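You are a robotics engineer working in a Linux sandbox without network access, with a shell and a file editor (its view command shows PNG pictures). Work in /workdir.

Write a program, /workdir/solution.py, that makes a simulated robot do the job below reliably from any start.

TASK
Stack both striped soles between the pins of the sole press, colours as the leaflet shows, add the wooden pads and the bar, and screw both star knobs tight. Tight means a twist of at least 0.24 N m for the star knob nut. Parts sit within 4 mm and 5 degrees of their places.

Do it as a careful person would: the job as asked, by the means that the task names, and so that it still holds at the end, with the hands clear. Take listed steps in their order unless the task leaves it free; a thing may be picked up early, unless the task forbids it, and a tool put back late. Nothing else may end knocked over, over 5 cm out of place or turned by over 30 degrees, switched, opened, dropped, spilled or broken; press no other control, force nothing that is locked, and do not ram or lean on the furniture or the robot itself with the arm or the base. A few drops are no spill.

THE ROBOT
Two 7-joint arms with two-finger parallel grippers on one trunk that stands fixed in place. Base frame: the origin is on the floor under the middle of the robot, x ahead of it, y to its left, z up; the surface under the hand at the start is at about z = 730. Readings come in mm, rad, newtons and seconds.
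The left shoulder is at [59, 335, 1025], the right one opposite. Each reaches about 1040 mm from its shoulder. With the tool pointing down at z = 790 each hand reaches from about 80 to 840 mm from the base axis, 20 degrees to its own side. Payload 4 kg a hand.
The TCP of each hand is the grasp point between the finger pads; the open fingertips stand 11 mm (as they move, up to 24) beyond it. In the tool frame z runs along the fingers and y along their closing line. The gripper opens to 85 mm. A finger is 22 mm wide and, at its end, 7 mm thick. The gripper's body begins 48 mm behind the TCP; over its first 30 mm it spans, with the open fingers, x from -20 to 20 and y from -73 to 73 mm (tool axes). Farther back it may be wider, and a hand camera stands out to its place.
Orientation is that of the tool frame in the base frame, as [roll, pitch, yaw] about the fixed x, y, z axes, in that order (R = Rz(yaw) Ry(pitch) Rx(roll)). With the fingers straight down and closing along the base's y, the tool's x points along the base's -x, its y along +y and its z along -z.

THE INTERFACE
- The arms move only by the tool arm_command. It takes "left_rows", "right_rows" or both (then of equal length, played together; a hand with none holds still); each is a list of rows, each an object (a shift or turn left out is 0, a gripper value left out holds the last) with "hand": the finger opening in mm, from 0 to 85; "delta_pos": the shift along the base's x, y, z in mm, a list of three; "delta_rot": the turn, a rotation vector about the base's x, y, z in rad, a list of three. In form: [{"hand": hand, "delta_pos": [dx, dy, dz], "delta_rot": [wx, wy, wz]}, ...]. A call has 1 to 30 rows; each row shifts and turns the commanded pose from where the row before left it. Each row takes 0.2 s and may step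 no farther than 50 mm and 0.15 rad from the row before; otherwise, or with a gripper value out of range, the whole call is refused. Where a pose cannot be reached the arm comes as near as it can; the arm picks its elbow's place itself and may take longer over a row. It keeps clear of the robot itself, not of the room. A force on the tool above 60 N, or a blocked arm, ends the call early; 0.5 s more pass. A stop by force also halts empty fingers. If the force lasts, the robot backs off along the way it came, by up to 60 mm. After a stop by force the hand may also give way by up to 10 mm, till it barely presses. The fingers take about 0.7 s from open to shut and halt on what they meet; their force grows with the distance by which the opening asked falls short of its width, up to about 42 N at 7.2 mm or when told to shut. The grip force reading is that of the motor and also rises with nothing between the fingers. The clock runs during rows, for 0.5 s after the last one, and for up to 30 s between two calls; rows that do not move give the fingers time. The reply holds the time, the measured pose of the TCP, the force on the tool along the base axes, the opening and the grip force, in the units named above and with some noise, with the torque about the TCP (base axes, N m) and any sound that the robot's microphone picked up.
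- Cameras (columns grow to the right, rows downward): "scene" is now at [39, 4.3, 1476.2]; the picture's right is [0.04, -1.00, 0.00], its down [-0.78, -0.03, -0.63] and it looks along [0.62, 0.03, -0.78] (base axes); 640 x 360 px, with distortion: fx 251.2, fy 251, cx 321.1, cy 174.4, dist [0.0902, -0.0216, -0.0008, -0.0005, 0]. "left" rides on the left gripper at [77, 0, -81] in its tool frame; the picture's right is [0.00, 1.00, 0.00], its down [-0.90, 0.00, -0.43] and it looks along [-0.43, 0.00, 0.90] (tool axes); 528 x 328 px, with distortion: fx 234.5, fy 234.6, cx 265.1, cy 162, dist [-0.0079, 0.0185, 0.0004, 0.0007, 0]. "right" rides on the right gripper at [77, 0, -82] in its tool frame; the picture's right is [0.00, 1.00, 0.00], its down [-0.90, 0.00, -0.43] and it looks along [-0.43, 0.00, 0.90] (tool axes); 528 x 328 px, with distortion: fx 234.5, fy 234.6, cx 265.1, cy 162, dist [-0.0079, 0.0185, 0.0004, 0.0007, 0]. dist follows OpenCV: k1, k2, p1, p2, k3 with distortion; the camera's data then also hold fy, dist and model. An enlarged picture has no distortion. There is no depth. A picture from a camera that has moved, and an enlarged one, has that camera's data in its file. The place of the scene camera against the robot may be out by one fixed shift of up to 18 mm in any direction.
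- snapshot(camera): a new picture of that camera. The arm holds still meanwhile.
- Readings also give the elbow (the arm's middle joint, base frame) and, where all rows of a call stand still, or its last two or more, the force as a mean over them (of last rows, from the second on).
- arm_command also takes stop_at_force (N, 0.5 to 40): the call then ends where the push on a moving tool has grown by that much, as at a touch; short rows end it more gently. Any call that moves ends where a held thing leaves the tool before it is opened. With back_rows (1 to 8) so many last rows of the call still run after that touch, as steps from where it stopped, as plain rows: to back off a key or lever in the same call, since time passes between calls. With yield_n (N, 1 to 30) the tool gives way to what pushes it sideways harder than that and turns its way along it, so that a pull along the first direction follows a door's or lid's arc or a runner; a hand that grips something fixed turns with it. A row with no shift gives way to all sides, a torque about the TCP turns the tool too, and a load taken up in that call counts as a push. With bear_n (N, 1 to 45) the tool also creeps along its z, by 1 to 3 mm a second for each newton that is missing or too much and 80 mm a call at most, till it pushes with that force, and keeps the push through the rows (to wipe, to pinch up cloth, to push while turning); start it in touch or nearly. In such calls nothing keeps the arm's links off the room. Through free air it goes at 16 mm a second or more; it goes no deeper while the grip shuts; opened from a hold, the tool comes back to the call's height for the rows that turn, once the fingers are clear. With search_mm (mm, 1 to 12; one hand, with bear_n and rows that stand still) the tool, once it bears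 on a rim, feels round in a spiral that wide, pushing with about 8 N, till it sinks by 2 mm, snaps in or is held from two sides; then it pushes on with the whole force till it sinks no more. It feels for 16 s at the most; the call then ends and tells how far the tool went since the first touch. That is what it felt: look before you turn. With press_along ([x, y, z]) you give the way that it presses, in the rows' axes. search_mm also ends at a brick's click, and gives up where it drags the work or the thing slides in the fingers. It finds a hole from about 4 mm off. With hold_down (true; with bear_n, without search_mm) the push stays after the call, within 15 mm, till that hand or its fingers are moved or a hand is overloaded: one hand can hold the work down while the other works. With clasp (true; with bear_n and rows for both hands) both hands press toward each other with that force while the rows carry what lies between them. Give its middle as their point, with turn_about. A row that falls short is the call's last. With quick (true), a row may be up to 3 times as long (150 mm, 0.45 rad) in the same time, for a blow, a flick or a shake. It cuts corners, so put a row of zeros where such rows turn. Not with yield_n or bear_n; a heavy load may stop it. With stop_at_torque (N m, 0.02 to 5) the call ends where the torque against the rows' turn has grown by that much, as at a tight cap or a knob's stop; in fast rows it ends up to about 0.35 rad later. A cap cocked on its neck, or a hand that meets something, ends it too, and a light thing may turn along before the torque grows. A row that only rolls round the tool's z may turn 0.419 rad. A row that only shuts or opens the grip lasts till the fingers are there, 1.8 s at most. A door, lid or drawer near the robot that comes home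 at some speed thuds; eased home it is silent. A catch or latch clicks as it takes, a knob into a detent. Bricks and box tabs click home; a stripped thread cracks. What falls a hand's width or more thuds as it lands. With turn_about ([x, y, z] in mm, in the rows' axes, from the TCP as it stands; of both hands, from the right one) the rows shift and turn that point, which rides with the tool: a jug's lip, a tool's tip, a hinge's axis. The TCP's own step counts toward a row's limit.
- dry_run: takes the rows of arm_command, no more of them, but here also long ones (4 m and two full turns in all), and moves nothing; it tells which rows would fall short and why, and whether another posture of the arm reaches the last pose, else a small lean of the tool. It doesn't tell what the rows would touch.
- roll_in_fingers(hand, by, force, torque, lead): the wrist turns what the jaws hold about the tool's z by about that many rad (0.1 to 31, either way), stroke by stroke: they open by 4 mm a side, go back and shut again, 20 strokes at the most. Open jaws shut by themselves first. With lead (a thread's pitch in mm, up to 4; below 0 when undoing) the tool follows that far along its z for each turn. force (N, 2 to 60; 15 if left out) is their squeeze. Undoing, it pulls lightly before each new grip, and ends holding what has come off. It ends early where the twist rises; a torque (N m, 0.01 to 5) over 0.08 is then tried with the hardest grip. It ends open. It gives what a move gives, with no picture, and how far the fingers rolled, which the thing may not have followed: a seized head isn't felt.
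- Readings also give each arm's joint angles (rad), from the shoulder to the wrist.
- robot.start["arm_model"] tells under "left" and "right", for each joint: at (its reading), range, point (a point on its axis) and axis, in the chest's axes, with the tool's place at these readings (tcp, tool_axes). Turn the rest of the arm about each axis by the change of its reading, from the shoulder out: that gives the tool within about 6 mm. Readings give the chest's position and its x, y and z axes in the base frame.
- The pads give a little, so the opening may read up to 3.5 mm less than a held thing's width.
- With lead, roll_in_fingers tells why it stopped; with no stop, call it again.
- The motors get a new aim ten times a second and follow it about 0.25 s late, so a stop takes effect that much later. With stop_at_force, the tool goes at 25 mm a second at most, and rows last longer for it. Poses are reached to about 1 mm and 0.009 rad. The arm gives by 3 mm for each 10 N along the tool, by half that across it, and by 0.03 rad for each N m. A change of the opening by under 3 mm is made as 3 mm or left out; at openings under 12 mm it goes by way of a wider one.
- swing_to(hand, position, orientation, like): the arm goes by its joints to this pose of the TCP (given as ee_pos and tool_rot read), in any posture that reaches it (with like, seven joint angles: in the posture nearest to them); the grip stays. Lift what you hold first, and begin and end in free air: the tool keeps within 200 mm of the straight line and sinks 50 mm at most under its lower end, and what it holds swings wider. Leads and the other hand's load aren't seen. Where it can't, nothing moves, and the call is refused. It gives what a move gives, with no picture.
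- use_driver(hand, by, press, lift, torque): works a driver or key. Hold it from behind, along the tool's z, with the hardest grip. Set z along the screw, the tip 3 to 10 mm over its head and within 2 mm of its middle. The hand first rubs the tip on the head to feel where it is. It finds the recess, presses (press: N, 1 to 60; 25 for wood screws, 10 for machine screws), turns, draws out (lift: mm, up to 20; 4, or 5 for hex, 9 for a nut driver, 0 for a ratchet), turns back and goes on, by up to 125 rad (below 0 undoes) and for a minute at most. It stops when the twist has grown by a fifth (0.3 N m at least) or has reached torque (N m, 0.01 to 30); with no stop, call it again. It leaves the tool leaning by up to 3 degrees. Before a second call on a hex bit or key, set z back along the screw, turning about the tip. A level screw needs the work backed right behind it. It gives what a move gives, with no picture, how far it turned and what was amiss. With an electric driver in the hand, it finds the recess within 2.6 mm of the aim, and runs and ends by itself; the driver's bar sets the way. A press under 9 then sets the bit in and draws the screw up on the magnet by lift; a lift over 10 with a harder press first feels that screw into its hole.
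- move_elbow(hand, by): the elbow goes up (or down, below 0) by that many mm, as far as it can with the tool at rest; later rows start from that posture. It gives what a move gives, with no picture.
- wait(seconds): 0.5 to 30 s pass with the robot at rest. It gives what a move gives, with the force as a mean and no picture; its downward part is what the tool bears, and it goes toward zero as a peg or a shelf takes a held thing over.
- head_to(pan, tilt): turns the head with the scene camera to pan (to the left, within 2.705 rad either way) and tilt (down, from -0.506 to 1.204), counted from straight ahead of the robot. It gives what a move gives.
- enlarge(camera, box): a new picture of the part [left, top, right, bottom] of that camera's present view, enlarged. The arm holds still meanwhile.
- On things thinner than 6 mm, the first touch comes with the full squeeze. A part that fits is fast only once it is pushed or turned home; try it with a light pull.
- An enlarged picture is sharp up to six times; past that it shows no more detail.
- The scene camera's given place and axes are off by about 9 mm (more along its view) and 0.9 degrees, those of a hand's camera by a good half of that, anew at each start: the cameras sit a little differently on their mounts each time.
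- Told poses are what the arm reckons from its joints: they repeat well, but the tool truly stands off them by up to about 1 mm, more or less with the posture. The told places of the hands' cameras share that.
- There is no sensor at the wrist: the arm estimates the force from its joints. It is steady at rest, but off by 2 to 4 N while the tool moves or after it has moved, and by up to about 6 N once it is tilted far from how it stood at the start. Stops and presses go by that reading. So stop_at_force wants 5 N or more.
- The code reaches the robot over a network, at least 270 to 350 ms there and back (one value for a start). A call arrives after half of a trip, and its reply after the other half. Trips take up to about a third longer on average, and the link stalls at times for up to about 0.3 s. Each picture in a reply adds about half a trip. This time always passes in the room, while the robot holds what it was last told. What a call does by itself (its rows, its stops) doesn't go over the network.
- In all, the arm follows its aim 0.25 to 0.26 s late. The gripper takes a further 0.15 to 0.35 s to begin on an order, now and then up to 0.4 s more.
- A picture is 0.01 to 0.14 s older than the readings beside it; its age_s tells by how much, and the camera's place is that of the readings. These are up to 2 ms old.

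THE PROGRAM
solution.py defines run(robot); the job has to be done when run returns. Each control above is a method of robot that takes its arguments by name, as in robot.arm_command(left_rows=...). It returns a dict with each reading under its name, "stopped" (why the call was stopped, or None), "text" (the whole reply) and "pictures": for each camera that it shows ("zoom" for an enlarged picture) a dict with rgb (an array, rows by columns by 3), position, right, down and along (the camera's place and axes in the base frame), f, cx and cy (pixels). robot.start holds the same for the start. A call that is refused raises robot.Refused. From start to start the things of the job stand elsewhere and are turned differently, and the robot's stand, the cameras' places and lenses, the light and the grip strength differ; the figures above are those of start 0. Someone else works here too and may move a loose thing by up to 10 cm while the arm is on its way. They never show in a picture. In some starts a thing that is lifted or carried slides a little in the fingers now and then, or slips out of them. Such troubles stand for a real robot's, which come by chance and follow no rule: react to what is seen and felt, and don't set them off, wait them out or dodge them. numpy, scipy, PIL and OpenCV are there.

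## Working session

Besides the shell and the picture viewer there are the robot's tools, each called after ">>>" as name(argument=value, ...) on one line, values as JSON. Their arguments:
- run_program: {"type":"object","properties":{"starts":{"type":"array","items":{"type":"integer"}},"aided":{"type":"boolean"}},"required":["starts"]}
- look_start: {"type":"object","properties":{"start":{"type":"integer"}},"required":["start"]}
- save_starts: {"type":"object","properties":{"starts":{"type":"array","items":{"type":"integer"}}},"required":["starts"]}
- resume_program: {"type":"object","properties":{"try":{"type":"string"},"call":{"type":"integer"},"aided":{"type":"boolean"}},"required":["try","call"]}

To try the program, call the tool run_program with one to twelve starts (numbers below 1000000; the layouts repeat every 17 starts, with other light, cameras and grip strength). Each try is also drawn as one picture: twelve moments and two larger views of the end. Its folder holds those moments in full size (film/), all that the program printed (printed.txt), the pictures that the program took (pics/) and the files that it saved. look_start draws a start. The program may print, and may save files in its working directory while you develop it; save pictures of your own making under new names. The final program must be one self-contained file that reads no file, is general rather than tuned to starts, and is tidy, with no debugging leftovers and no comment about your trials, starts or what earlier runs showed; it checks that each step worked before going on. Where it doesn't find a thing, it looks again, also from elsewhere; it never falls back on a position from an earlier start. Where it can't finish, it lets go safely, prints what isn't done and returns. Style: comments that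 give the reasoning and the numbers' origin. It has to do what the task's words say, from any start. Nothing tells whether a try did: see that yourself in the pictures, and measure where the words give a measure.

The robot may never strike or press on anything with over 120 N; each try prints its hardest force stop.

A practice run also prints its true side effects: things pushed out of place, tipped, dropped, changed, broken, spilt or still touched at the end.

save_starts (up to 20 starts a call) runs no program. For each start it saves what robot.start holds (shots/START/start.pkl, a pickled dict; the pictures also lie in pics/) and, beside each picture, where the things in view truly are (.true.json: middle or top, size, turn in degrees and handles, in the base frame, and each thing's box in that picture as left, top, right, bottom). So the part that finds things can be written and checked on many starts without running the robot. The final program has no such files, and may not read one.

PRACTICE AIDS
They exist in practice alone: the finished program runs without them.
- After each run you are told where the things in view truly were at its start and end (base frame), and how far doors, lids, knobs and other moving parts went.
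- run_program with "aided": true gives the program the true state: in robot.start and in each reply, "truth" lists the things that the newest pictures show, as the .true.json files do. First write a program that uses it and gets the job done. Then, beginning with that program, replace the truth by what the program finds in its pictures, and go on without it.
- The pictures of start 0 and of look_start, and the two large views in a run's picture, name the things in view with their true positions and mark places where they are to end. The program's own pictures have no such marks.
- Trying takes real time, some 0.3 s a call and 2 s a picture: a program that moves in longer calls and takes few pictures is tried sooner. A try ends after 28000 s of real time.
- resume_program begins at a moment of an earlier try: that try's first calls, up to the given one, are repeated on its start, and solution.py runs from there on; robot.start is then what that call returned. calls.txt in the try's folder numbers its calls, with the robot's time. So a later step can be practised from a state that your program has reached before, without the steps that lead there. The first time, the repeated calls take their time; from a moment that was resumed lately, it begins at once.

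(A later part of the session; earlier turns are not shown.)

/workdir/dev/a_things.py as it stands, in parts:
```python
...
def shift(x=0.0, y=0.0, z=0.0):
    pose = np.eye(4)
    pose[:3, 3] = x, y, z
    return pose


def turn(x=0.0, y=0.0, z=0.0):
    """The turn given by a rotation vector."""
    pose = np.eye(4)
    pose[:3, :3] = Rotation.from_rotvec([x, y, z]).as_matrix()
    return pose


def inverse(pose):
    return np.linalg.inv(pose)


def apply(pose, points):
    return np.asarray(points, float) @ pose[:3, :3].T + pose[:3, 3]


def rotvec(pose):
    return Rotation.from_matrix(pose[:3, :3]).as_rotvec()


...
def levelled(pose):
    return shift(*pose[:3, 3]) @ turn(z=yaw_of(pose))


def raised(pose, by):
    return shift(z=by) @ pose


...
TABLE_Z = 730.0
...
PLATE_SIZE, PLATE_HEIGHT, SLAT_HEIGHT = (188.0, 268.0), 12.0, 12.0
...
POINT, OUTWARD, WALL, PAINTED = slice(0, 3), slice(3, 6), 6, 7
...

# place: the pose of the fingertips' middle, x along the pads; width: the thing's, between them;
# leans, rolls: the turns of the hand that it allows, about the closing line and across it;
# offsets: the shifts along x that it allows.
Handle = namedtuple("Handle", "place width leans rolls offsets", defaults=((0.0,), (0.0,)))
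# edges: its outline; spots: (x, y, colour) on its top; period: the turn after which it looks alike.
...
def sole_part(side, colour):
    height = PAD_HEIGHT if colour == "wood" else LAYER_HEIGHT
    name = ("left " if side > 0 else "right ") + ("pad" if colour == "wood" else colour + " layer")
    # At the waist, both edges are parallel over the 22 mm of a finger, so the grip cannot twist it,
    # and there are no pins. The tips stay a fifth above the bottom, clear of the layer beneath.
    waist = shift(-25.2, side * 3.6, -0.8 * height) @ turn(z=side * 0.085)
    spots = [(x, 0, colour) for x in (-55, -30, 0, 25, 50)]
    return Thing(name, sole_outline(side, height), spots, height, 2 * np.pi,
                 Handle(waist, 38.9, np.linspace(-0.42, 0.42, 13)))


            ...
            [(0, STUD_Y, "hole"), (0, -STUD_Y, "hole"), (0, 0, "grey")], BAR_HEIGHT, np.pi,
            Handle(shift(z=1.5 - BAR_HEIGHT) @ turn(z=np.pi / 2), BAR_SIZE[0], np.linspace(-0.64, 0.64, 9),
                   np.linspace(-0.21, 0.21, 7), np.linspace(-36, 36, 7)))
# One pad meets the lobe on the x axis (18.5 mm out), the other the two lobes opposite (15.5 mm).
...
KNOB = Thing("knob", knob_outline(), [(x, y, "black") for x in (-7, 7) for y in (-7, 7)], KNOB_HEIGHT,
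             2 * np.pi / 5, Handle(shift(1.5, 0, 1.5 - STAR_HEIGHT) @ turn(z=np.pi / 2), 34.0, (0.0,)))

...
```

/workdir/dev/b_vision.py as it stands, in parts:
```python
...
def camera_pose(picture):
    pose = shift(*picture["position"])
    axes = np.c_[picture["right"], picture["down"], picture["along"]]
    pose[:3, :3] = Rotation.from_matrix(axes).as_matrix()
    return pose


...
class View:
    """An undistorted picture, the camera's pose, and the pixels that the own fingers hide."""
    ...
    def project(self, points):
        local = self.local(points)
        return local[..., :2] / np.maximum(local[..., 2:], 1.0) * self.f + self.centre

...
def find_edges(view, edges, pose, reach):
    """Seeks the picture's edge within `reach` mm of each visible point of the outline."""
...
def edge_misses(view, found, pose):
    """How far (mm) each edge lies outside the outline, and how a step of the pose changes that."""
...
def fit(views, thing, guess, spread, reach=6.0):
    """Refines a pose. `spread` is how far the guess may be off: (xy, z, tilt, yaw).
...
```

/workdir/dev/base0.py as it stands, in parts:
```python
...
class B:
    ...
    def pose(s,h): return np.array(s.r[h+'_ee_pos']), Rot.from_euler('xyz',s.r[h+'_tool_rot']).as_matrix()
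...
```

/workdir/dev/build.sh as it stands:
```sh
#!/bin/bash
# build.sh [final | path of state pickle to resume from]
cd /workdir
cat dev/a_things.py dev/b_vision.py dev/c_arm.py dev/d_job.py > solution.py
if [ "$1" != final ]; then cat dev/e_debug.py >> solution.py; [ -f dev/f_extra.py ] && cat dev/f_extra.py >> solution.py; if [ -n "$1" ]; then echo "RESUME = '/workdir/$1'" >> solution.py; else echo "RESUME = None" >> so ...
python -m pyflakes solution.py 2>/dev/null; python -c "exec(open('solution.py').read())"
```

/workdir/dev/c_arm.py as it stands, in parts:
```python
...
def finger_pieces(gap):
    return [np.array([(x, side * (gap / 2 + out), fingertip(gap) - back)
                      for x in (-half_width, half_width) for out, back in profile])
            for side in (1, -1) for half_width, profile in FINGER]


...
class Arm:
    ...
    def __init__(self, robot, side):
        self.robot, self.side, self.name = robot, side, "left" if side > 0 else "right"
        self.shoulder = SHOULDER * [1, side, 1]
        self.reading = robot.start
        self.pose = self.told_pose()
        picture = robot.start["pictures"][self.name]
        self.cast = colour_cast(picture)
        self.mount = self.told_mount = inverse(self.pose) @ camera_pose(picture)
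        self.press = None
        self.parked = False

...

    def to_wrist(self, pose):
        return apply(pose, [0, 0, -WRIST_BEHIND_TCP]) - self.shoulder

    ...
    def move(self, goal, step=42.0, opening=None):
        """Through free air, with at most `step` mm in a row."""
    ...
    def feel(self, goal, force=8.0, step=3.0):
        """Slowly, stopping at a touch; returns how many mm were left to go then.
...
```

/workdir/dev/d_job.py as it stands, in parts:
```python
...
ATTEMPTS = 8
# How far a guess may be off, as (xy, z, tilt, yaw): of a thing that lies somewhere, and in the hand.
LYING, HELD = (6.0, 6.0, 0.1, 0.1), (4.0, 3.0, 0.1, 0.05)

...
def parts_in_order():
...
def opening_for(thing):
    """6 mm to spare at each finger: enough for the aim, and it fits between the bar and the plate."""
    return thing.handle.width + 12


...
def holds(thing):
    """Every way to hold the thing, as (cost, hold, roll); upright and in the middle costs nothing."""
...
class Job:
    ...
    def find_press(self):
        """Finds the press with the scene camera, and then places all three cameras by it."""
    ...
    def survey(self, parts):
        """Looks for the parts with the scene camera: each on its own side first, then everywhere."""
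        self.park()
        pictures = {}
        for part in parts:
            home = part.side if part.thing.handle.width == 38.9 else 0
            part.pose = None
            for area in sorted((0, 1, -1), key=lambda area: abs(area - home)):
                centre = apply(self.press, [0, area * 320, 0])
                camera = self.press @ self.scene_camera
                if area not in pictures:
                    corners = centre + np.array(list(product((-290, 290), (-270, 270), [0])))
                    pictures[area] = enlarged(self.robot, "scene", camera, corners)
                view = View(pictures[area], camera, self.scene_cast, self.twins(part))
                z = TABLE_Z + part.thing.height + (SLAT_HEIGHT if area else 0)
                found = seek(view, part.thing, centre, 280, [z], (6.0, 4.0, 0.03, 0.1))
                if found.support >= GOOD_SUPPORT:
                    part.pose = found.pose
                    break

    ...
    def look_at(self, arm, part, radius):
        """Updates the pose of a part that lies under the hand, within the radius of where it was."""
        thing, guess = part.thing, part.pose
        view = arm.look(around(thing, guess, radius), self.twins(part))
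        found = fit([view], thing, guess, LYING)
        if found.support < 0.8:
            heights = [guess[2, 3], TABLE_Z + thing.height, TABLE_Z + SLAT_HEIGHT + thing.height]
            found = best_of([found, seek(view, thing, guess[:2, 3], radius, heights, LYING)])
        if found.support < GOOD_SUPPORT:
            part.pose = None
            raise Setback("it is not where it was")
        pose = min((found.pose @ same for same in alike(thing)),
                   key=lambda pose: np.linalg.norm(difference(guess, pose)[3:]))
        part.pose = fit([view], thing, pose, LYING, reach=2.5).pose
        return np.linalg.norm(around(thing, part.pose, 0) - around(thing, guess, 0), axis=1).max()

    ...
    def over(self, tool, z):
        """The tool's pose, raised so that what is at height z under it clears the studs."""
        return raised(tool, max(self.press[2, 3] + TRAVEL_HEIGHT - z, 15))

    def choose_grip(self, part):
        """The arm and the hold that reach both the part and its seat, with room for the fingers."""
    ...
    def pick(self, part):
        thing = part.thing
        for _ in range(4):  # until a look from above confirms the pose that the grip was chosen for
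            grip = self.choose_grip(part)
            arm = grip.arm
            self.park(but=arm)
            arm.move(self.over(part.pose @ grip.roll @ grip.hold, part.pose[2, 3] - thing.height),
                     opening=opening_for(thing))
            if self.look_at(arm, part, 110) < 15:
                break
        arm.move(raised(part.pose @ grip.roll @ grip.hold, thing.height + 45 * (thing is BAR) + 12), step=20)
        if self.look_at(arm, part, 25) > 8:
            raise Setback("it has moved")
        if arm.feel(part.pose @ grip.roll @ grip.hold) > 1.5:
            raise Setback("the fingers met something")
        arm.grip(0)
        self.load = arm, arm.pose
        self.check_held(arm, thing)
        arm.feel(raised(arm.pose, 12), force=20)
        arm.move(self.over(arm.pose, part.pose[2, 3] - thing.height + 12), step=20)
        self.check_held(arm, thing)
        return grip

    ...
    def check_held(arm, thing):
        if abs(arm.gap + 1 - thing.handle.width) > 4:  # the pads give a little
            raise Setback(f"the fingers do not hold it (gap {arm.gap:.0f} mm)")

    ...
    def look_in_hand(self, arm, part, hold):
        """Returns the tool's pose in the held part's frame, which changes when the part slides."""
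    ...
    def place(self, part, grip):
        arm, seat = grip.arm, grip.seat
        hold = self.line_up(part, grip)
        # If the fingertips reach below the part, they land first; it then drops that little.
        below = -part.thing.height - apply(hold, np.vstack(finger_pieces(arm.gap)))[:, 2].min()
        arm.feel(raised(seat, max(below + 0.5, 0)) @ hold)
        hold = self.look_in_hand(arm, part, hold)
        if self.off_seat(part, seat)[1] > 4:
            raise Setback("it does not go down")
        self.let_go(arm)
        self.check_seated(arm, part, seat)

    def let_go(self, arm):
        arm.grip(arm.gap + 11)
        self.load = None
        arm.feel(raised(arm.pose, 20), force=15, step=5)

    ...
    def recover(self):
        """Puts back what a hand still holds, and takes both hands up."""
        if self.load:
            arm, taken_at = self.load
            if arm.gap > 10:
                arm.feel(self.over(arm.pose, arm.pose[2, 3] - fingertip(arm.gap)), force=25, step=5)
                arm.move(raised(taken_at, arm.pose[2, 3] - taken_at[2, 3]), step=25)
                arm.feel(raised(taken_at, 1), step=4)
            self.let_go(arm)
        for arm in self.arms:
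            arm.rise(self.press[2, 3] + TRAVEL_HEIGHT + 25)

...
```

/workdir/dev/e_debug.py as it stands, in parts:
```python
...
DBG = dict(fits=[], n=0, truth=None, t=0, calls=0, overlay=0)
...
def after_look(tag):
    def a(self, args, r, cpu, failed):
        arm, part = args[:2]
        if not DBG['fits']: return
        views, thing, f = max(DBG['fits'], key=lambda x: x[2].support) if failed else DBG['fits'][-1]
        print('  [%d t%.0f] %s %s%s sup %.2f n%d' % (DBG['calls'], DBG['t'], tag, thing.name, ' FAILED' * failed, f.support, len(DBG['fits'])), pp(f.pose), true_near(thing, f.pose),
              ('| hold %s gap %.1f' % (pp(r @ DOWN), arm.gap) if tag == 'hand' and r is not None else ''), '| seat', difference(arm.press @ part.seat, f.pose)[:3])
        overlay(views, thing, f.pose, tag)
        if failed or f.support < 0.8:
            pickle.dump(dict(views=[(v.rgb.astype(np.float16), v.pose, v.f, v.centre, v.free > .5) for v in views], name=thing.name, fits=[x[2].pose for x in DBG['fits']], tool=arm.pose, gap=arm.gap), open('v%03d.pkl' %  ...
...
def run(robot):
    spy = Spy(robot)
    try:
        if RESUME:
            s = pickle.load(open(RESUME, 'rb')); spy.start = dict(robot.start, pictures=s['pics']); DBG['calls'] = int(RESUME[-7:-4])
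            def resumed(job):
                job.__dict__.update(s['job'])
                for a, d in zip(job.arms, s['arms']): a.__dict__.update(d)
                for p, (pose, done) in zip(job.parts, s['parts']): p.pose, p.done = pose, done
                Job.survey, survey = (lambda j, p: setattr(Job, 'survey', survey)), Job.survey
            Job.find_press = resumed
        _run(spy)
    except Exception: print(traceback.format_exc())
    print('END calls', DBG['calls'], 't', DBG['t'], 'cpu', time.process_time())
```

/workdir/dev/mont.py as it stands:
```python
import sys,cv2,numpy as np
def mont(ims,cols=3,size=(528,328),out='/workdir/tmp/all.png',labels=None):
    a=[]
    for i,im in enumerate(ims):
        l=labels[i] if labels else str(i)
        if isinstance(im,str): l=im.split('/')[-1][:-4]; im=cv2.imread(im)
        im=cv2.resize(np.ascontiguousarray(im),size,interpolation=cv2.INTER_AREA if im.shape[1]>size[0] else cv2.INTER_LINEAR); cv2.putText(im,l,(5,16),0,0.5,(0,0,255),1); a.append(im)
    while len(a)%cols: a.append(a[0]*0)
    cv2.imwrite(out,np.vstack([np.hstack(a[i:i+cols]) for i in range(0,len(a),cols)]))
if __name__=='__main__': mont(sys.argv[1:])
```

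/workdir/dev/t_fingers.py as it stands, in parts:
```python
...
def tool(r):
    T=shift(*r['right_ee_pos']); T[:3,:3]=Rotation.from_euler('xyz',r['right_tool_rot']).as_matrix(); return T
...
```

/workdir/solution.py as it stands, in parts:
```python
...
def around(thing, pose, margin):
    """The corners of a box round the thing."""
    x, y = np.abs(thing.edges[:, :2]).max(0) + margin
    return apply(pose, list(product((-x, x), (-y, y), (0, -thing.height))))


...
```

View /workdir/tmp/all.png

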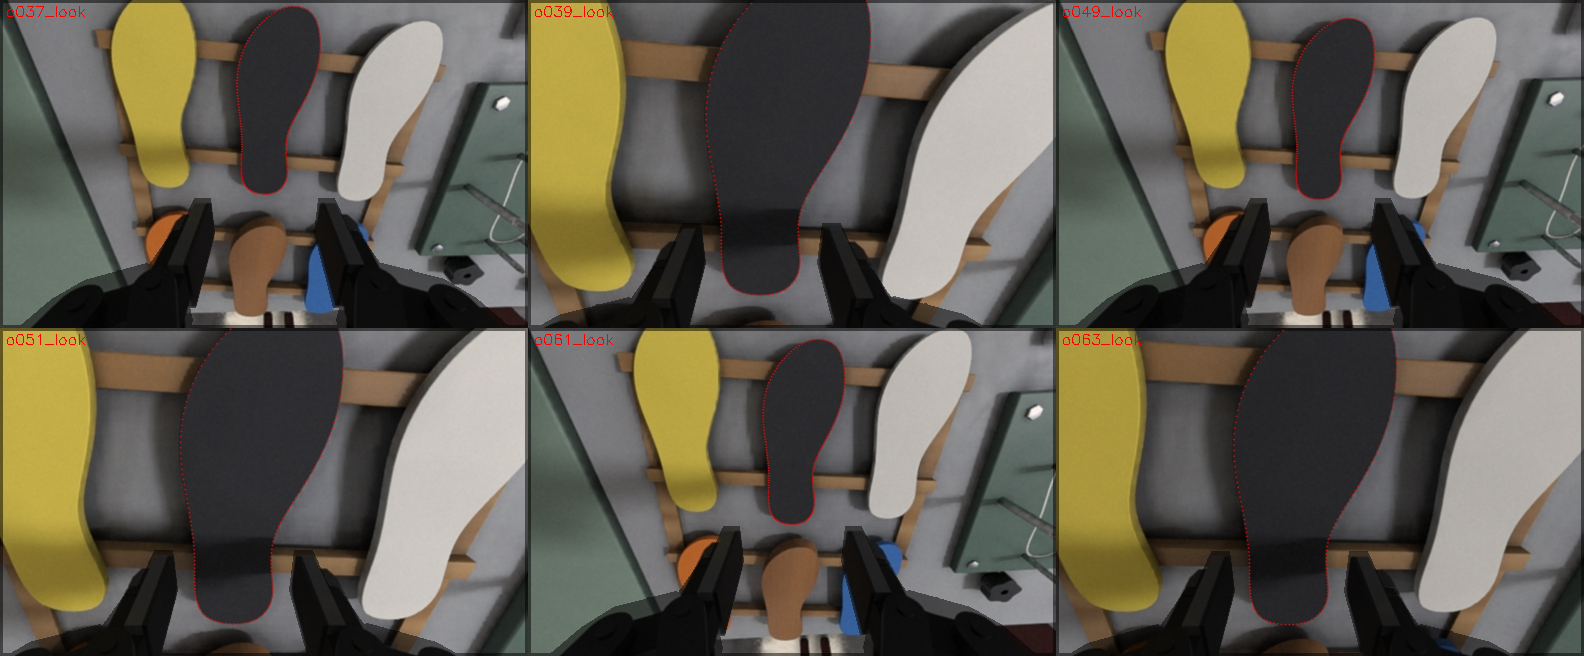

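```bash
cd /workdir && cat > dev/f_extra.py <<'E'
def do(self):
    self.find_press(); self.survey(self.parts)
    for part in (self.parts[1], self.parts[11]):
        thing = part.thing
        grip = self.choose_grip(part); arm = grip.arm
        arm.move(self.over(part.pose @ grip.hold, part.pose[2, 3] - thing.height), opening=opening_for(thing))
        self.look_at(arm, part, 110)
        arm.move(raised(part.pose @ grip.hold, 25)); self.look_at(arm, part, 25)
        P = levelled(part.pose); P[2, 3] = 742.6 + thing.height + 0.5; part.pose = P
        print('left', arm.feel(P @ grip.hold))
        for g in (44, 40, 37, 34, 31, 28, 0, 51, 35):
            arm.grip(g); print('grip', g, arm.gap, arm.reading[arm.name + '_finger_force'], arm.reading[arm.name + '_force'])
            try: self.look_at(arm, part, 25)
            except Setback: part.pose = P
        arm.move(raised(arm.pose, 40), step=10)
        self.check_held = lambda *a: None
        self.look_in_hand(arm, part, grip.hold)
        self.robot.wait(seconds=10)
        self.look_in_hand(arm, part, grip.hold)
        arm.feel(P @ grip.hold); arm.grip(51); arm.move(raised(arm.pose, 100))
Job.do = do
E
dev/build.sh runs/010_start0/s035.pkl
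```

```text
(no output)
```

>>> resume_program(try="010_start0", call=35, aided=true)

```text
start 0: the program ran to its end; ended at 193 s after 60 calls; force stops 0; side effects: none; picture: runs/011_start0/film.png
truly, at the start (base frame, mm): black sole layer middle [723.0, 334.0, 745.0], turned 84.0 degrees; orange sole layer middle [553.0, 440.0, 745.0], turned 84.0 degrees; white sole layer middle [714.0, 246.0, 745.0], turned 84.0 degrees; blue sole layer middle [535.0, 265.0, 745.0], turned 84.0 degrees; yellow sole layer middle [732.0, 422.0, 745.0], turned 84.0 degrees; pressure pad middle [544.0, 353.0, 749.0], turned 84.0 degrees; black sole layer middle [533.0, -267.0, 745.0], turned -87.0 degrees; orange sole layer middle [717.0, -344.0, 745.0], turned -87.0 degrees; white sole layer middle [527.0, -180.0, 745.0], turned -87.0 degrees; blue sole layer middle [712.0, -257.0, 745.0], turned -87.0 degrees; yellow sole layer middle [538.0, -355.0, 745.0], turned -87.0 degrees; pressure pad middle [707.0, -169.0, 749.0], turned -87.0 degrees; press bar middle [789.0, 20.0, 737.0], turned -90.0 degrees; star knob nut middle [532.0, 108.0, 740.0], turned 135.0 degrees; star knob nut middle [492.0, -22.0, 740.0], turned 129.0 degrees; slatted rest middle [623.0, -262.0, 736.0], turned -87.0 degrees
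truly, at the end (base frame, mm): black sole layer middle [723.0, 334.0, 745.0], turned 84.0 degrees; orange sole layer middle [553.0, 440.0, 745.0], turned 84.0 degrees; white sole layer middle [714.0, 246.0, 745.0], turned 84.0 degrees; blue sole layer middle [535.0, 265.0, 745.0], turned 84.0 degrees; yellow sole layer middle [732.0, 422.0, 745.0], turned 84.0 degrees; pressure pad middle [544.0, 353.0, 749.0], turned 84.0 degrees; black sole layer middle [534.0, -269.0, 745.0], turned -88.0 degrees; orange sole layer middle [718.0, -344.0, 745.0], turned -87.0 degrees; white sole layer middle [527.0, -179.0, 745.0], turned -87.0 degrees; blue sole layer middle [712.0, -257.0, 745.0], turned -87.0 degrees; yellow sole layer middle [538.0, -355.0, 745.0], turned -87.0 degrees; pressure pad middle [707.0, -169.0, 749.0], turned -88.0 degrees; press bar middle [789.0, 20.0, 737.0], turned -90.0 degrees; star knob nut middle [532.0, 108.0, 740.0], turned 135.0 degrees; star knob nut middle [492.0, -22.0, 740.0], turned 129.0 degrees; slatted rest middle [623.0, -262.0, 736.0], turned -87.0 degrees
 0.02, 2.91] err [ 0.  -0.4  0.4] true yaw -87.0 tilt 0  | seat [  58.7 -151.4  -30.5]
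left 0.0
grip 44 44.9 0.1 [-0.8, 0.2, -1.2]
  [72 t156] look right pad sup 0.96 n2 [ 707.1 -169.6  756.5] [0.73, 0.22, 2.92] err [ 0.  -0.5  0.5] true yaw -87.0 tilt 0  | seat [  58.7 -151.7  -30.4]
grip 40 41.0 0.0 [-0.8, 0.4, -1.3]
  [74 t158] look right pad sup 0.97 n2 [ 707.1 -169.8  756.4] [1.84, 0.32, 2.9] err [ 0.  -0.5  0.4] true yaw -87.0 tilt 0  | seat [  58.7 -151.8  -30.5]
grip 37 39.8 20.4 [-0.7, 0.2, -1.3]
  [76 t160] look right pad sup 0.96 n2 [ 707.6 -170.1  756.5] [0.94, 0.19, 1.66] err [-0.5 -1.   0.5] true yaw -88.0 tilt 0  | seat [  59.2 -152.2  -30.4]
grip 34 39.8 24.2 [-0.6, 0.4, -0.5]
  [78 t162] look right pad sup 0.96 n2 [ 707.6 -170.3  756.5] [0.99, 0.27, 1.69] err [-0.4 -1.2  0.5] true yaw -88.0 tilt 0  | seat [  59.3 -152.3  -30.4]
grip 31 39.8 41.1 [-0.5, 0.4, -1.4]
  [80 t164] look right pad sup 0.96 n2 [ 707.5 -170.3  756.5] [1.03, 0.3, 1.66] err [-0.5 -1.2  0.5] true yaw -88.0 tilt 0  | seat [  59.2 -152.3  -30.4]
grip 28 39.8 41.0 [-0.1, 0.5, -1.4]
  [82 t166] look right pad sup 0.96 n2 [ 707.6 -170.2  756.5] [0.74, 0.28, 1.66] err [-0.4 -1.1  0.5] true yaw -88.0 tilt 0  | seat [  59.2 -152.3  -30.4]
grip 0 39.8 40.2 [0.0, 0.3, -1.4]
  [84 t167] look right pad sup 0.96 n2 [ 707.6 -170.2  756.5] [0.95, 0.3, 1.68] err [-0.4 -1.   0.5] true yaw -88.0 tilt 0  | seat [  59.2 -152.2  -30.4]
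grip 51 50.7 0.1 [-0.3, 0.4, -1.6]
  [86 t169] look right pad sup 0.97 n2 [ 707.6 -170.2  756.5] [0.95, 0.26, 1.68] err [-0.5 -1.1  0.5] true yaw -88.0 tilt 0  | seat [  59.2 -152.2  -30.4]
grip 35 39.8 20.6 [-0.2, 0.6, -1.6]
  [88 t171] look right pad sup 0.96 n2 [ 707.5 -170.3  756.5] [0.88, 0.26, 1.72] err [-0.6 -1.2  0.5] true yaw -88.0 tilt 0  | seat [  59.1 -152.3  -30.4]
  [90 t174] hand right pad sup 0.98 n2 [ 707.3 -169.9  796.9] [1.01, 0.15, 1.8] err [ 0.3 -0.8  0.9] true yaw -88.0 tilt 0 | hold [-25.   -2.9  12.4] [-1.01, -0.05, -3.75] gap 39.8 | seat [  58.9 -151.9   10. ]
  [92 t185] hand right pad sup 0.97 n2 [ 707.2 -170.   796.7] [1.08, 0.2, 1.81] err [ 0.2 -0.9  0.7] true yaw -88.0 tilt 0 | hold [-25.   -2.9  12.4] [-1.09, -0.08, -3.76] gap 39.8 | seat [  58.8 -152.     9.8]
Not done: left black layer, right black layer, left orange layer, right orange layer, left white layer, right white layer, left blue layer, right blue layer, left yellow layer, right yellow layer, left pad, right pad, bar, knob, knob
END calls 95 t 193.2 cpu 4.456467371
```

```bash
cd /workdir && head -26 runs/011_start0/printed.txt | cut -c1-200; python dev/mont.py runs/011_start0/o0{39,44,46,48,50,52,54,56,60,76,90,92}_*.jpg 2>&1 | tail -1; ls runs/011_start0
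```

```text
GRIP right black layer right hold [-25.2  -3.6  18.1] [-0.0, 0.0, -4.87] roll [ 0.  0. -0.] cpu 0.0 [-1.3, 0.086, -0.911, 2.037, 0.075, 1.054, -0.049]
  [37 t101] look right black layer sup 0.93 n2 [ 532.8 -267.7  747. ] [0.99, 0.85, 2.99] err [-0.3 -0.6 -1. ] true yaw -87.0 tilt 0  | seat [-114.9 -251.    -1.8]
  [39 t103] look right black layer sup 0.90 n2 [ 533. -268.  748.] [0.28, 0.48, 2.99] err [-0.1 -0.9  0. ] true yaw -87.0 tilt 0  | seat [-114.7 -251.3   -0.8]
left 0.0
grip 44 44.1 0.0 [0.0, 1.1, -0.6]
  [42 t107] look right black layer sup 0.94 n2 [ 532.5 -268.3  748.6] [0.63, -0.14, 2.94] err [-0.5 -1.3  0.6] true yaw -87.0 tilt 0  | seat [-115.1 -251.6   -0.2]
grip 40 40.2 0.1 [-0.1, 1.0, -0.7]
  [44 t109] look right black layer sup 0.94 n2 [ 532.7 -269.   748.5] [1.18, -0.04, 3.07] err [-0.3 -0.9  0.5] true yaw -86.0 tilt 0  | seat [-115.  -252.3   -0.3]
grip 37 37.4 2.1 [0.1, 1.2, -0.6]
  [46 t111] look right black layer sup 0.68 n6 [ 534.1 -267.8  743.5] [-4.79, 4.25, 1.51] err [ 0.9 -0.1 -4.4] true yaw -87.0 tilt 0  | seat [-113.5 -251.1   -5.3]
grip 34 35.1 4.9 [-0.2, 1.3, 0.2]
  [48 t113] look right black layer sup 0.72 n6 [ 535.2 -267.2  744.1] [-6.61, 4.04, 1.51] err [ 2.   0.5 -3.8] true yaw -87.0 tilt 0  | seat [-112.4 -250.5   -4.7]
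grip 31 32.8 8.6 [-0.5, 1.0, 2.5]
  [50 t115] look right black layer sup 0.77 n6 [ 534.9 -266.4  742.1] [-8.72, 5.19, 1.4] err [ 1.6  1.1 -5.8] true yaw -87.0 tilt 0  | seat [-112.8 -249.7   -6.7]
grip 28 31.6 13.7 [-0.3, 1.5, 1.2]
  [52 t118] look right black layer sup 0.68 n6 [ 533.9 -266.2  739. ] [-9.73, 6.9, 0.96] err [ 0.5  2.3 -8.9] true yaw -88.0 tilt 0  | seat [-113.8 -249.5   -9.8]
grip 0 28.1 38.6 [-0.1, 1.2, 1.4]
  [54 t120] look right black layer sup 0.85 n6 [ 538.4 -263.9  736.6] [-21.75, 11.4, 4.49] err [  4.9   2.9 -11.1] true yaw -88.0 tilt 0  | seat [-109.3 -247.2  -12.2]
grip 51 50.7 0.0 [0.2, 1.4, -0.2]
  [56 t122] look right black layer sup 0.92 n2 [ 533.5 -269.2  748.2] [1.04, 0.05, 1.93] err [ 0.5 -0.1  0.2] true yaw -88.0 tilt 0  | seat [-114.1 -252.5   -0.7]
grip 35 35.9 3.6 [-0.2, 1.3, 0.8]
  [58 t125] look right black layer sup 0.72 n6 [ 534.8 -268.   743.7] [-4.61, 4.11, 1.09] err [ 1.6  0.8 -4.3] true yaw -88.0 tilt 0  | seat [-112.8 -251.3   -5.1]
  [60 t128] hand right black layer sup 0.85 n2 [ 535.2 -267.7  782.5] [-4.95, 4.89, 0.97] err [ 1.   0.1 -4.4] true yaw -88.0 tilt 0 | hold [-29.6  -6.8  21.4] [5.04, -4.55, -2.88] gap 35.9 | seat [-1
  [62 t139] hand right black layer sup 0.83 n2 [ 535.1 -267.7  782.4] [-4.87, 4.91, 0.95] err [ 0.9  0.1 -4.6] true yaw -88.0 tilt 0 | hold [-29.7  -6.7  21.4] [4.95, -4.56, -2.86] gap 35.9 | seat [-1
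GRIP right pad right hold [-25.2  -3.6  11.7] [-0.0, 0.0, -4.87] roll [ 0.  0. -0.] cpu 0.0 [-0.382, 0.689, -0.799, 1.738, 0.59, 0.965, -0.682]
  [67 t149] look right pad sup 0.99 n2 [ 706.9 -169.3  756.4] [0.24, -0.25, 2.93] err [-0.1 -0.3  0.4] true yaw -87.0 tilt 0  | seat [  58.5 -151.4  -30.4]
calls.txt
film
film.png
o037_look.jpg
o039_look.jpg
o042_look.jpg
o044_look.jpg
o046_look.jpg
o048_look.jpg
o050_look.jpg
o052_look.jpg
o054_look.jpg
o056_look.jpg
o058_look.jpg
o060_hand.jpg
o062_hand.jpg
o067_look.jpg
o069_look.jpg
o072_look.jpg
o074_look.jpg
o076_look.jpg
o078_look.jpg
o080_look.jpg
o082_look.jpg
o084_look.jpg
o086_look.jpg
o088_look.jpg
o090_hand.jpg
o092_hand.jpg
pics
printed.txt
solution.py
v046.pkl
v048.pkl
v050.pkl
v052.pkl
v058.pkl
```

```bash
cd /workdir && python dev/mont.py runs/011_start0/o0{39,44,46,48,50,52,54,56,60,76,90,92}_*.jpg
```

```text
(no output)
```

View /workdir/tmp/all.png

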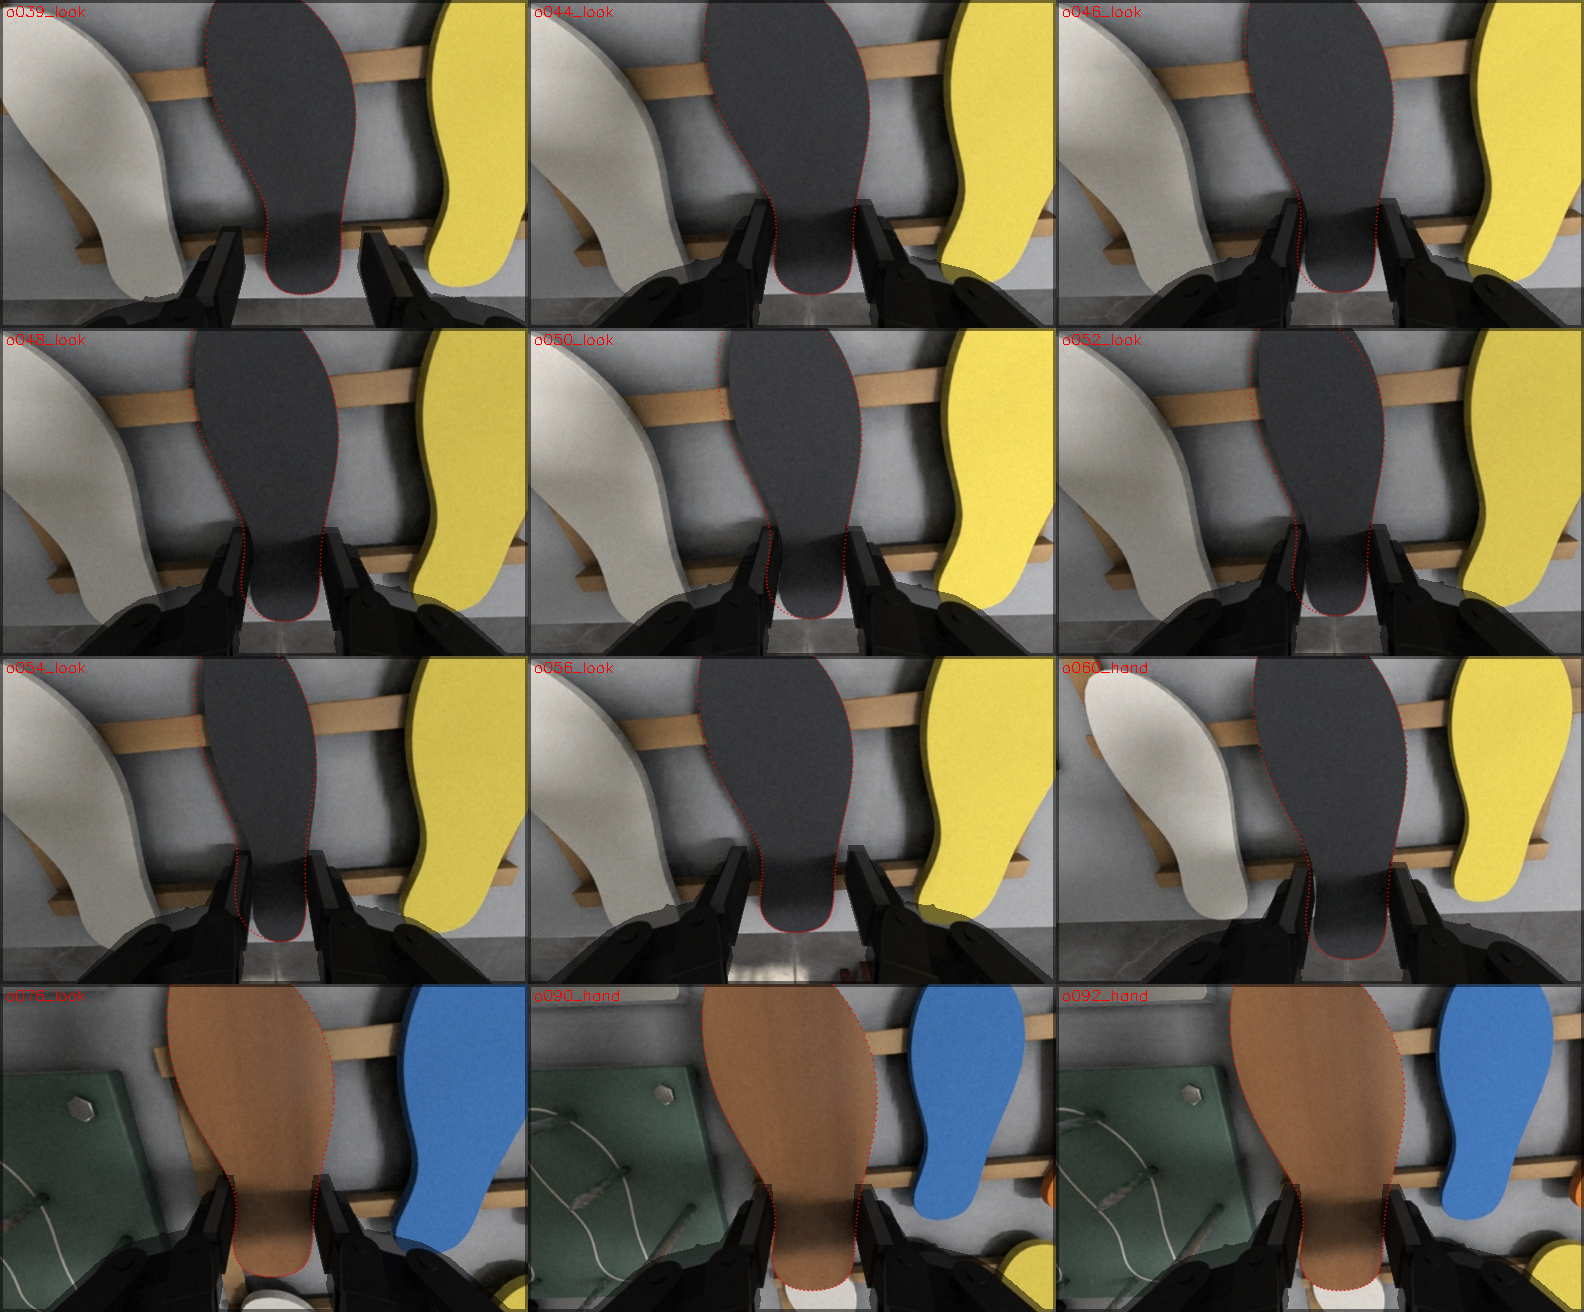

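```bash
cd /workdir && cat > dev/off.py <<'E'
import pickle,json,glob,sys,os
sys.path.insert(0,'/workdir/dev')
exec(''.join(open('/workdir/dev/'+f).read() for f in('a_things.py','b_vision.py','c_arm.py','d_job.py')))
from mont import mont
np.set_printoptions(suppress=True,precision=2,linewidth=220)
def pp(T): return 'None' if T is None else '%s %s' % (T[:3, 3].round(1), np.degrees(rotvec(T)).round(2).tolist())
THINGS={p.thing.name:p.thing for p in parts_in_order()}
def loadv(f):
    d=pickle.load(open(f,'rb')); vs=[]
    for rgb,pose,ff,c,free in d['views']:
        v=View(dict(rgb=rgb.astype(np.float32),f=ff,cx=c[0],cy=c[1]),pose,np.ones(3)); v.free=free.astype(np.float32); vs.append(v)
    d['views']=vs; d['thing']=THINGS[d['name']]; return d
def loadpic(f):
    j=json.load(open(f[:-4]+'.json')); j['rgb']=cv2.imread(f)[:,:,::-1]; return j
def draw(v,thing,pose,s=2,gamma=1):
    im=cv2.resize((255*(v.rgb.clip(0,255)/255)**gamma).astype(np.uint8)[:,:,::-1],None,fx=s,fy=s)
    if pose is not None:
        for u in v.project(apply(pose,thing.edges[:,:3]))*s+(s-1)/2: cv2.circle(im,tuple(np.round(u*16).clip(-1e6,1e6).astype(int).tolist()),16,(0,0,255),-1,cv2.LINE_AA,4)
    return im
E
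cat > tmp/sq.py <<'E'
exec(open('/workdir/dev/off.py').read())
s=pickle.load(open('runs/010_start0/s035.pkl','rb')); A=s['arms'][1]
fs=sorted(glob.glob('runs/011_start0/pics/*zoom.png')); print(len(fs),fs[-26:][:2]); print(json.load(open(fs[-1][:-4]+'.json')))
fs=fs[-26:]
gaps=[51,51,44.1,40.2,37.4,35.1,32.8,31.6,28.1,50.7,35.9,35.9,35.9]
th=THINGS['right black layer']
for f,g in zip(fs,gaps):
    p=loadpic(f); tool=camera_pose(p)@inverse(A['told_mount']); v=View(p,tool@A['mount'],A['cast'],[apply(tool,q) for q in finger_pieces(g)])
    z=748.5 if f not in fs[11:13] else 788.5
    G=shift(533.3,-269,z)@turn(z=0.04); out=[]
    for sy in np.arange(0.68,1.03,0.01):
        e=th.edges.copy(); e[:,1]*=sy
        r=fit([v],th._replace(edges=e),G,(3,.01,.0001,.05),4); 
        fo=find_edges(v,e,r.pose,1.0); m=edge_misses(v,fo,r.pose)[0]
        out.append((np.mean(np.where(fo.found,np.minimum(m*m,.5),.5)),sy,r))
    c,sy,r=min(out,key=lambda o:o[0]); e=th.edges.copy(); e[:,1]*=sy
    r2=fit([v],th._replace(edges=e),r.pose,HELD,2.5)
    print(g,'scale %.2f (%.1f)'%(sy,sy*39.8),'cost %.3f'%c,pp(r.pose),round(r.support,2),'free',pp(r2.pose),round(r2.support,2))
E
python tmp/sq.py
```

```text
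27 ['runs/011_start0/pics/050_zoom.png', 'runs/011_start0/pics/053_zoom.png']
{'position': [759.5, -176.3, 891.3], 'right': [-0.0346, -0.9994, 0.0002], 'down': [-0.9014, 0.0313, 0.4318], 'along': [-0.4316, 0.0148, -0.902], 'f': 250.1, 'cx': 281.3, 'cy': 172.7, 'age_s': 0.017}
51 scale 0.99 (39.4) cost 0.087 [ 532.7 -267.7  748.5] [0.0, -0.0, 2.99] 0.91 free [ 532.6 -267.8  747.8] [0.88, -0.08, 2.96] 0.93
51 scale 1.00 (39.8) cost 0.067 [ 532.8 -267.9  748.5] [0.0, 0.0, 2.97] 0.92 free [ 533.  -268.   748.1] [0.28, 0.46, 2.99] 0.9
44.1 scale 1.00 (39.8) cost 0.058 [ 532.6 -268.3  748.5] [0.0, -0.0, 2.95] 0.94 free [ 532.5 -268.3  748.6] [0.61, -0.14, 2.94] 0.94
40.2 scale 1.00 (39.8) cost 0.054 [ 532.7 -268.8  748.5] [0.0, -0.0, 3.07] 0.94 free [ 532.7 -269.   748.5] [1.16, -0.03, 3.07] 0.94
37.4 scale 0.90 (35.8) cost 0.098 [ 533.2 -269.8  748.5] [0.0, 0.0, 1.63] 0.84 free [ 533.2 -269.9  748.4] [1.22, 0.19, 1.64] 0.87
35.1 scale 0.88 (35.0) cost 0.094 [ 533.6 -269.9  748.5] [0.0, -0.0, 1.4] 0.85 free [ 533.4 -270.1  748.4] [1.83, -0.04, 1.38] 0.83
32.8 scale 0.82 (32.6) cost 0.054 [ 533.7 -270.3  748.5] [0.0, -0.0, 0.92] 0.95 free [ 533.5 -270.6  748.4] [3.08, -0.01, 0.93] 0.93
31.6 scale 0.78 (31.0) cost 0.084 [ 533.9 -270.4  748.5] [0.0, -0.0, 0.46] 0.91 free [ 533.7 -270.7  748.9] [3.31, -0.4, 0.5] 0.92
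28.1 scale 0.69 (27.5) cost 0.083 [ 533.6 -270.3  748.5] [0.0, -0.0, 1.81] 0.9 free [ 533.3 -270.4  748.8] [0.59, -0.4, 1.79] 0.91
50.7 scale 0.99 (39.4) cost 0.074 [ 533.8 -269.1  748.5] [0.0, -0.0, 1.89] 0.93 free [ 533.5 -269.2  748.7] [0.7, -0.32, 1.9] 0.93
35.9 scale 0.89 (35.4) cost 0.098 [ 533.9 -270.   748.5] [0.0, -0.0, 1.15] 0.86 free [ 533.8 -270.2  748.9] [1.68, -0.32, 1.17] 0.84
35.9 scale 0.89 (35.4) cost 0.068 [ 534.3 -269.5  788.5] [0.0, -0.0, 1.22] 0.94 free [ 533.7 -269.7  788.8] [1.98, -0.68, 1.16] 0.98
35.9 scale 0.89 (35.4) cost 0.076 [ 534.3 -269.5  788.5] [0.0, -0.0, 1.23] 0.96 free [ 533.5 -269.7  788.6] [2.15, -0.67, 1.16] 0.98
```

```bash
cd /workdir
python - <<'E'
a=open('dev/a_things.py').read()
a=a.replace('''# place: the pose of the fingertips' middle, x along the pads; width: the thing's, between them;
# leans, rolls: the turns of the hand that it allows, about the closing line and across it;
# offsets: the shifts along x that it allows.
Handle = namedtuple("Handle", "place width leans rolls offsets", defaults=((0.0,), (0.0,)))''','''# place: the pose of the fingertips' middle, x along the pads; width: the thing's, between them;
# shut: the opening to ask for; leans, rolls: the turns of the hand that it allows, about the
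# closing line and across it; offsets: the shifts along x that it allows.
Handle = namedtuple("Handle", "place width shut leans rolls offsets", defaults=((0.0,), (0.0,), (0.0,)))''')
a=a.replace('''    # and there are no pins. The tips stay a fifth above the bottom, clear of the layer beneath.
    waist = shift(-25.2, side * 3.6, -0.8 * height) @ turn(z=side * 0.085)
''','''    # and there are no pins. The tips stay a quarter above the bottom, clear of the layer beneath.
    waist = shift(-25.2, side * 3.2, -0.75 * height) @ turn(z=side * 0.066)
    shut = 0.0 if colour == "wood" else 34.0  # the layers are foam: this squeezes them with 5 N
''')
a=a.replace("Handle(waist, 38.9, np.linspace(-0.42, 0.42, 13)))","Handle(waist, 39.8, shut, np.linspace(-0.42, 0.42, 13)))\n\n\n"+'''def squeezed(thing, gap):
    """The thing as it looks between fingers with that gap: foam gets narrower all along."""
    if not thing.handle.shut:
        return thing
    place, edges = thing.handle.place, thing.edges.copy()
    narrower = np.diag([1, min((gap - 0.5) / thing.handle.width, 1), 1, 1])
    edges[:, POINT] = apply(place @ narrower @ inverse(place), edges[:, POINT])
    return thing._replace(edges=edges)''')
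a=a.replace("BAR_SIZE[0], np.linspace(-0.64, 0.64, 9),\n                   np.linspace(-0.21","BAR_SIZE[0], 0.0,\n                   np.linspace(-0.64, 0.64, 9), np.linspace(-0.21")
a=a.replace("34.0, (0.0,)))","34.0, 0.0))")
open('dev/a_things.py','w').write(a)

c=open('dev/c_arm.py').read()
c=c.replace('''    def to_wrist(self, pose):''','''    def holds(self, thing):
        """Foam leaves about the gap that was asked for, as does air; the grip force tells them apart."""
        squeezing = self.reading[self.name + "_finger_force"] > 1.5
        return squeezing and abs(self.gap - (thing.handle.shut or thing.handle.width)) < 4

    def to_wrist(self, pose):''')
open('dev/c_arm.py','w').write(c)

d=open('dev/d_job.py').read()
d=d.replace("home = part.side if part.thing.handle.width == 38.9 else 0","home = 0 if part.thing is KNOB else part.side")
d=d.replace('''        arm.grip(0)
        self.load = arm, arm.pose''','''        arm.grip(thing.handle.shut)
        self.load = arm, thing, arm.pose''')
d=d.replace('''        if abs(arm.gap + 1 - thing.handle.width) > 4:  # the pads give a little
''','''        if not arm.holds(thing):
''')
d=d.replace('''        thing = part.thing
        self.check_held(arm, thing)
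        views =''','''        self.check_held(arm, part.thing)
        thing = squeezed(part.thing, arm.gap)
        views =''')
d=d.replace('''    def let_go(self, arm):
        arm.grip(arm.gap + 11)''','''    def let_go(self, arm, thing):
        arm.grip(opening_for(thing))''')
d=d.replace("        self.let_go(arm)\n        self.check_seated","        self.let_go(arm, part.thing)\n        self.check_seated")
d=d.replace('''            arm, taken_at = self.load
            if arm.gap > 10:''','''            arm, thing, taken_at = self.load
            if arm.holds(thing):''').replace("            self.let_go(arm)\n","            self.let_go(arm, thing)\n")
d=d.replace('''        part.pose = fit([view], thing, pose, LYING, reach=2.5).pose
''','''        free = fit([view], thing, pose, LYING, reach=2.5)
        # One picture gives the height only to 2 mm; lying flat on a known surface, it is exact.
        flat = levelled(free.pose)
        flat[2, 3] = min(heights[1:], key=lambda z: abs(z - flat[2, 3]))
        part.pose = free.pose
        if abs(around(thing, flat, 0) - around(thing, free.pose, 0))[:, 2].max() < 8:
            flat = fit([view], thing, flat, FLAT, reach=2.5)
            if flat.support > free.support - 0.1:
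                part.pose = flat.pose
''')
d=d.replace('''        found = fit([view], thing, guess, LYING)
        if found.support < 0.8:
            heights = [guess[2, 3], TABLE_Z + thing.height, TABLE_Z + SLAT_HEIGHT + thing.height]
''','''        plate = arm.press[2, 3]  # the slats are as high as the plate
        heights = [guess[2, 3], plate + thing.height, plate - PLATE_HEIGHT + thing.height]
        found = fit([view], thing, guess, LYING)
        if found.support < 0.8:
''')
d=d.replace('''# How far a guess may be off, as (xy, z, tilt, yaw): of a thing that lies somewhere, and in the hand.
LYING, HELD = (6.0, 6.0, 0.1, 0.1), (4.0, 3.0, 0.1, 0.05)''','''# How far a guess may be off, as (xy, z, tilt, yaw): of a thing that lies anyhow, flat, or is held.
LYING, FLAT, HELD = (6.0, 6.0, 0.1, 0.1), (6.0, 0.03, 0.0005, 0.1), (4.0, 3.0, 0.1, 0.05)''')
open('dev/d_job.py','w').write(d)
e=open('dev/e_debug.py').read()
e=e.replace("        views, thing, f = max(DBG['fits'], key=lambda x: x[2].support) if failed else DBG['fits'][-1]\n","        views, thing, f = max(DBG['fits'], key=lambda x: x[2].support) if failed else next(x for x in DBG['fits'][::-1] if x[2].pose is part.pose)\n        if tag == 'look' and not failed and DBG['fits'][-1][2] is f and len(DBG['fits']) > 2: print('      free', pp(DBG['fits'][-2][2].pose), '%.2f' % DBG['fits'][-2][2].support)\n")
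e=e.replace("    except Exception: print(traceback.format_exc())\n","    except Exception: print(traceback.format_exc())\n    print('\\n'.join(['.' * 150] * 14))\n")
open('dev/e_debug.py','w').write(e)
E
rm dev/f_extra.py; sed -i "s/    print('\\\\n'.join(\['.' \* 150\] \* 14))//" dev/e_debug.py; dev/build.sh runs/010_start0/s035.pkl; tail -8 solution.py
```

```text
                for p, (pose, done) in zip(job.parts, s['parts']): p.pose, p.done = pose, done
                Job.survey, survey = (lambda j, p: setattr(Job, 'survey', survey)), Job.survey
            Job.find_press = resumed
        _run(spy)
    except Exception: print(traceback.format_exc())

    print('END calls', DBG['calls'], 't', DBG['t'], 'cpu', time.process_time())
RESUME = '/workdir/runs/010_start0/s035.pkl'
```

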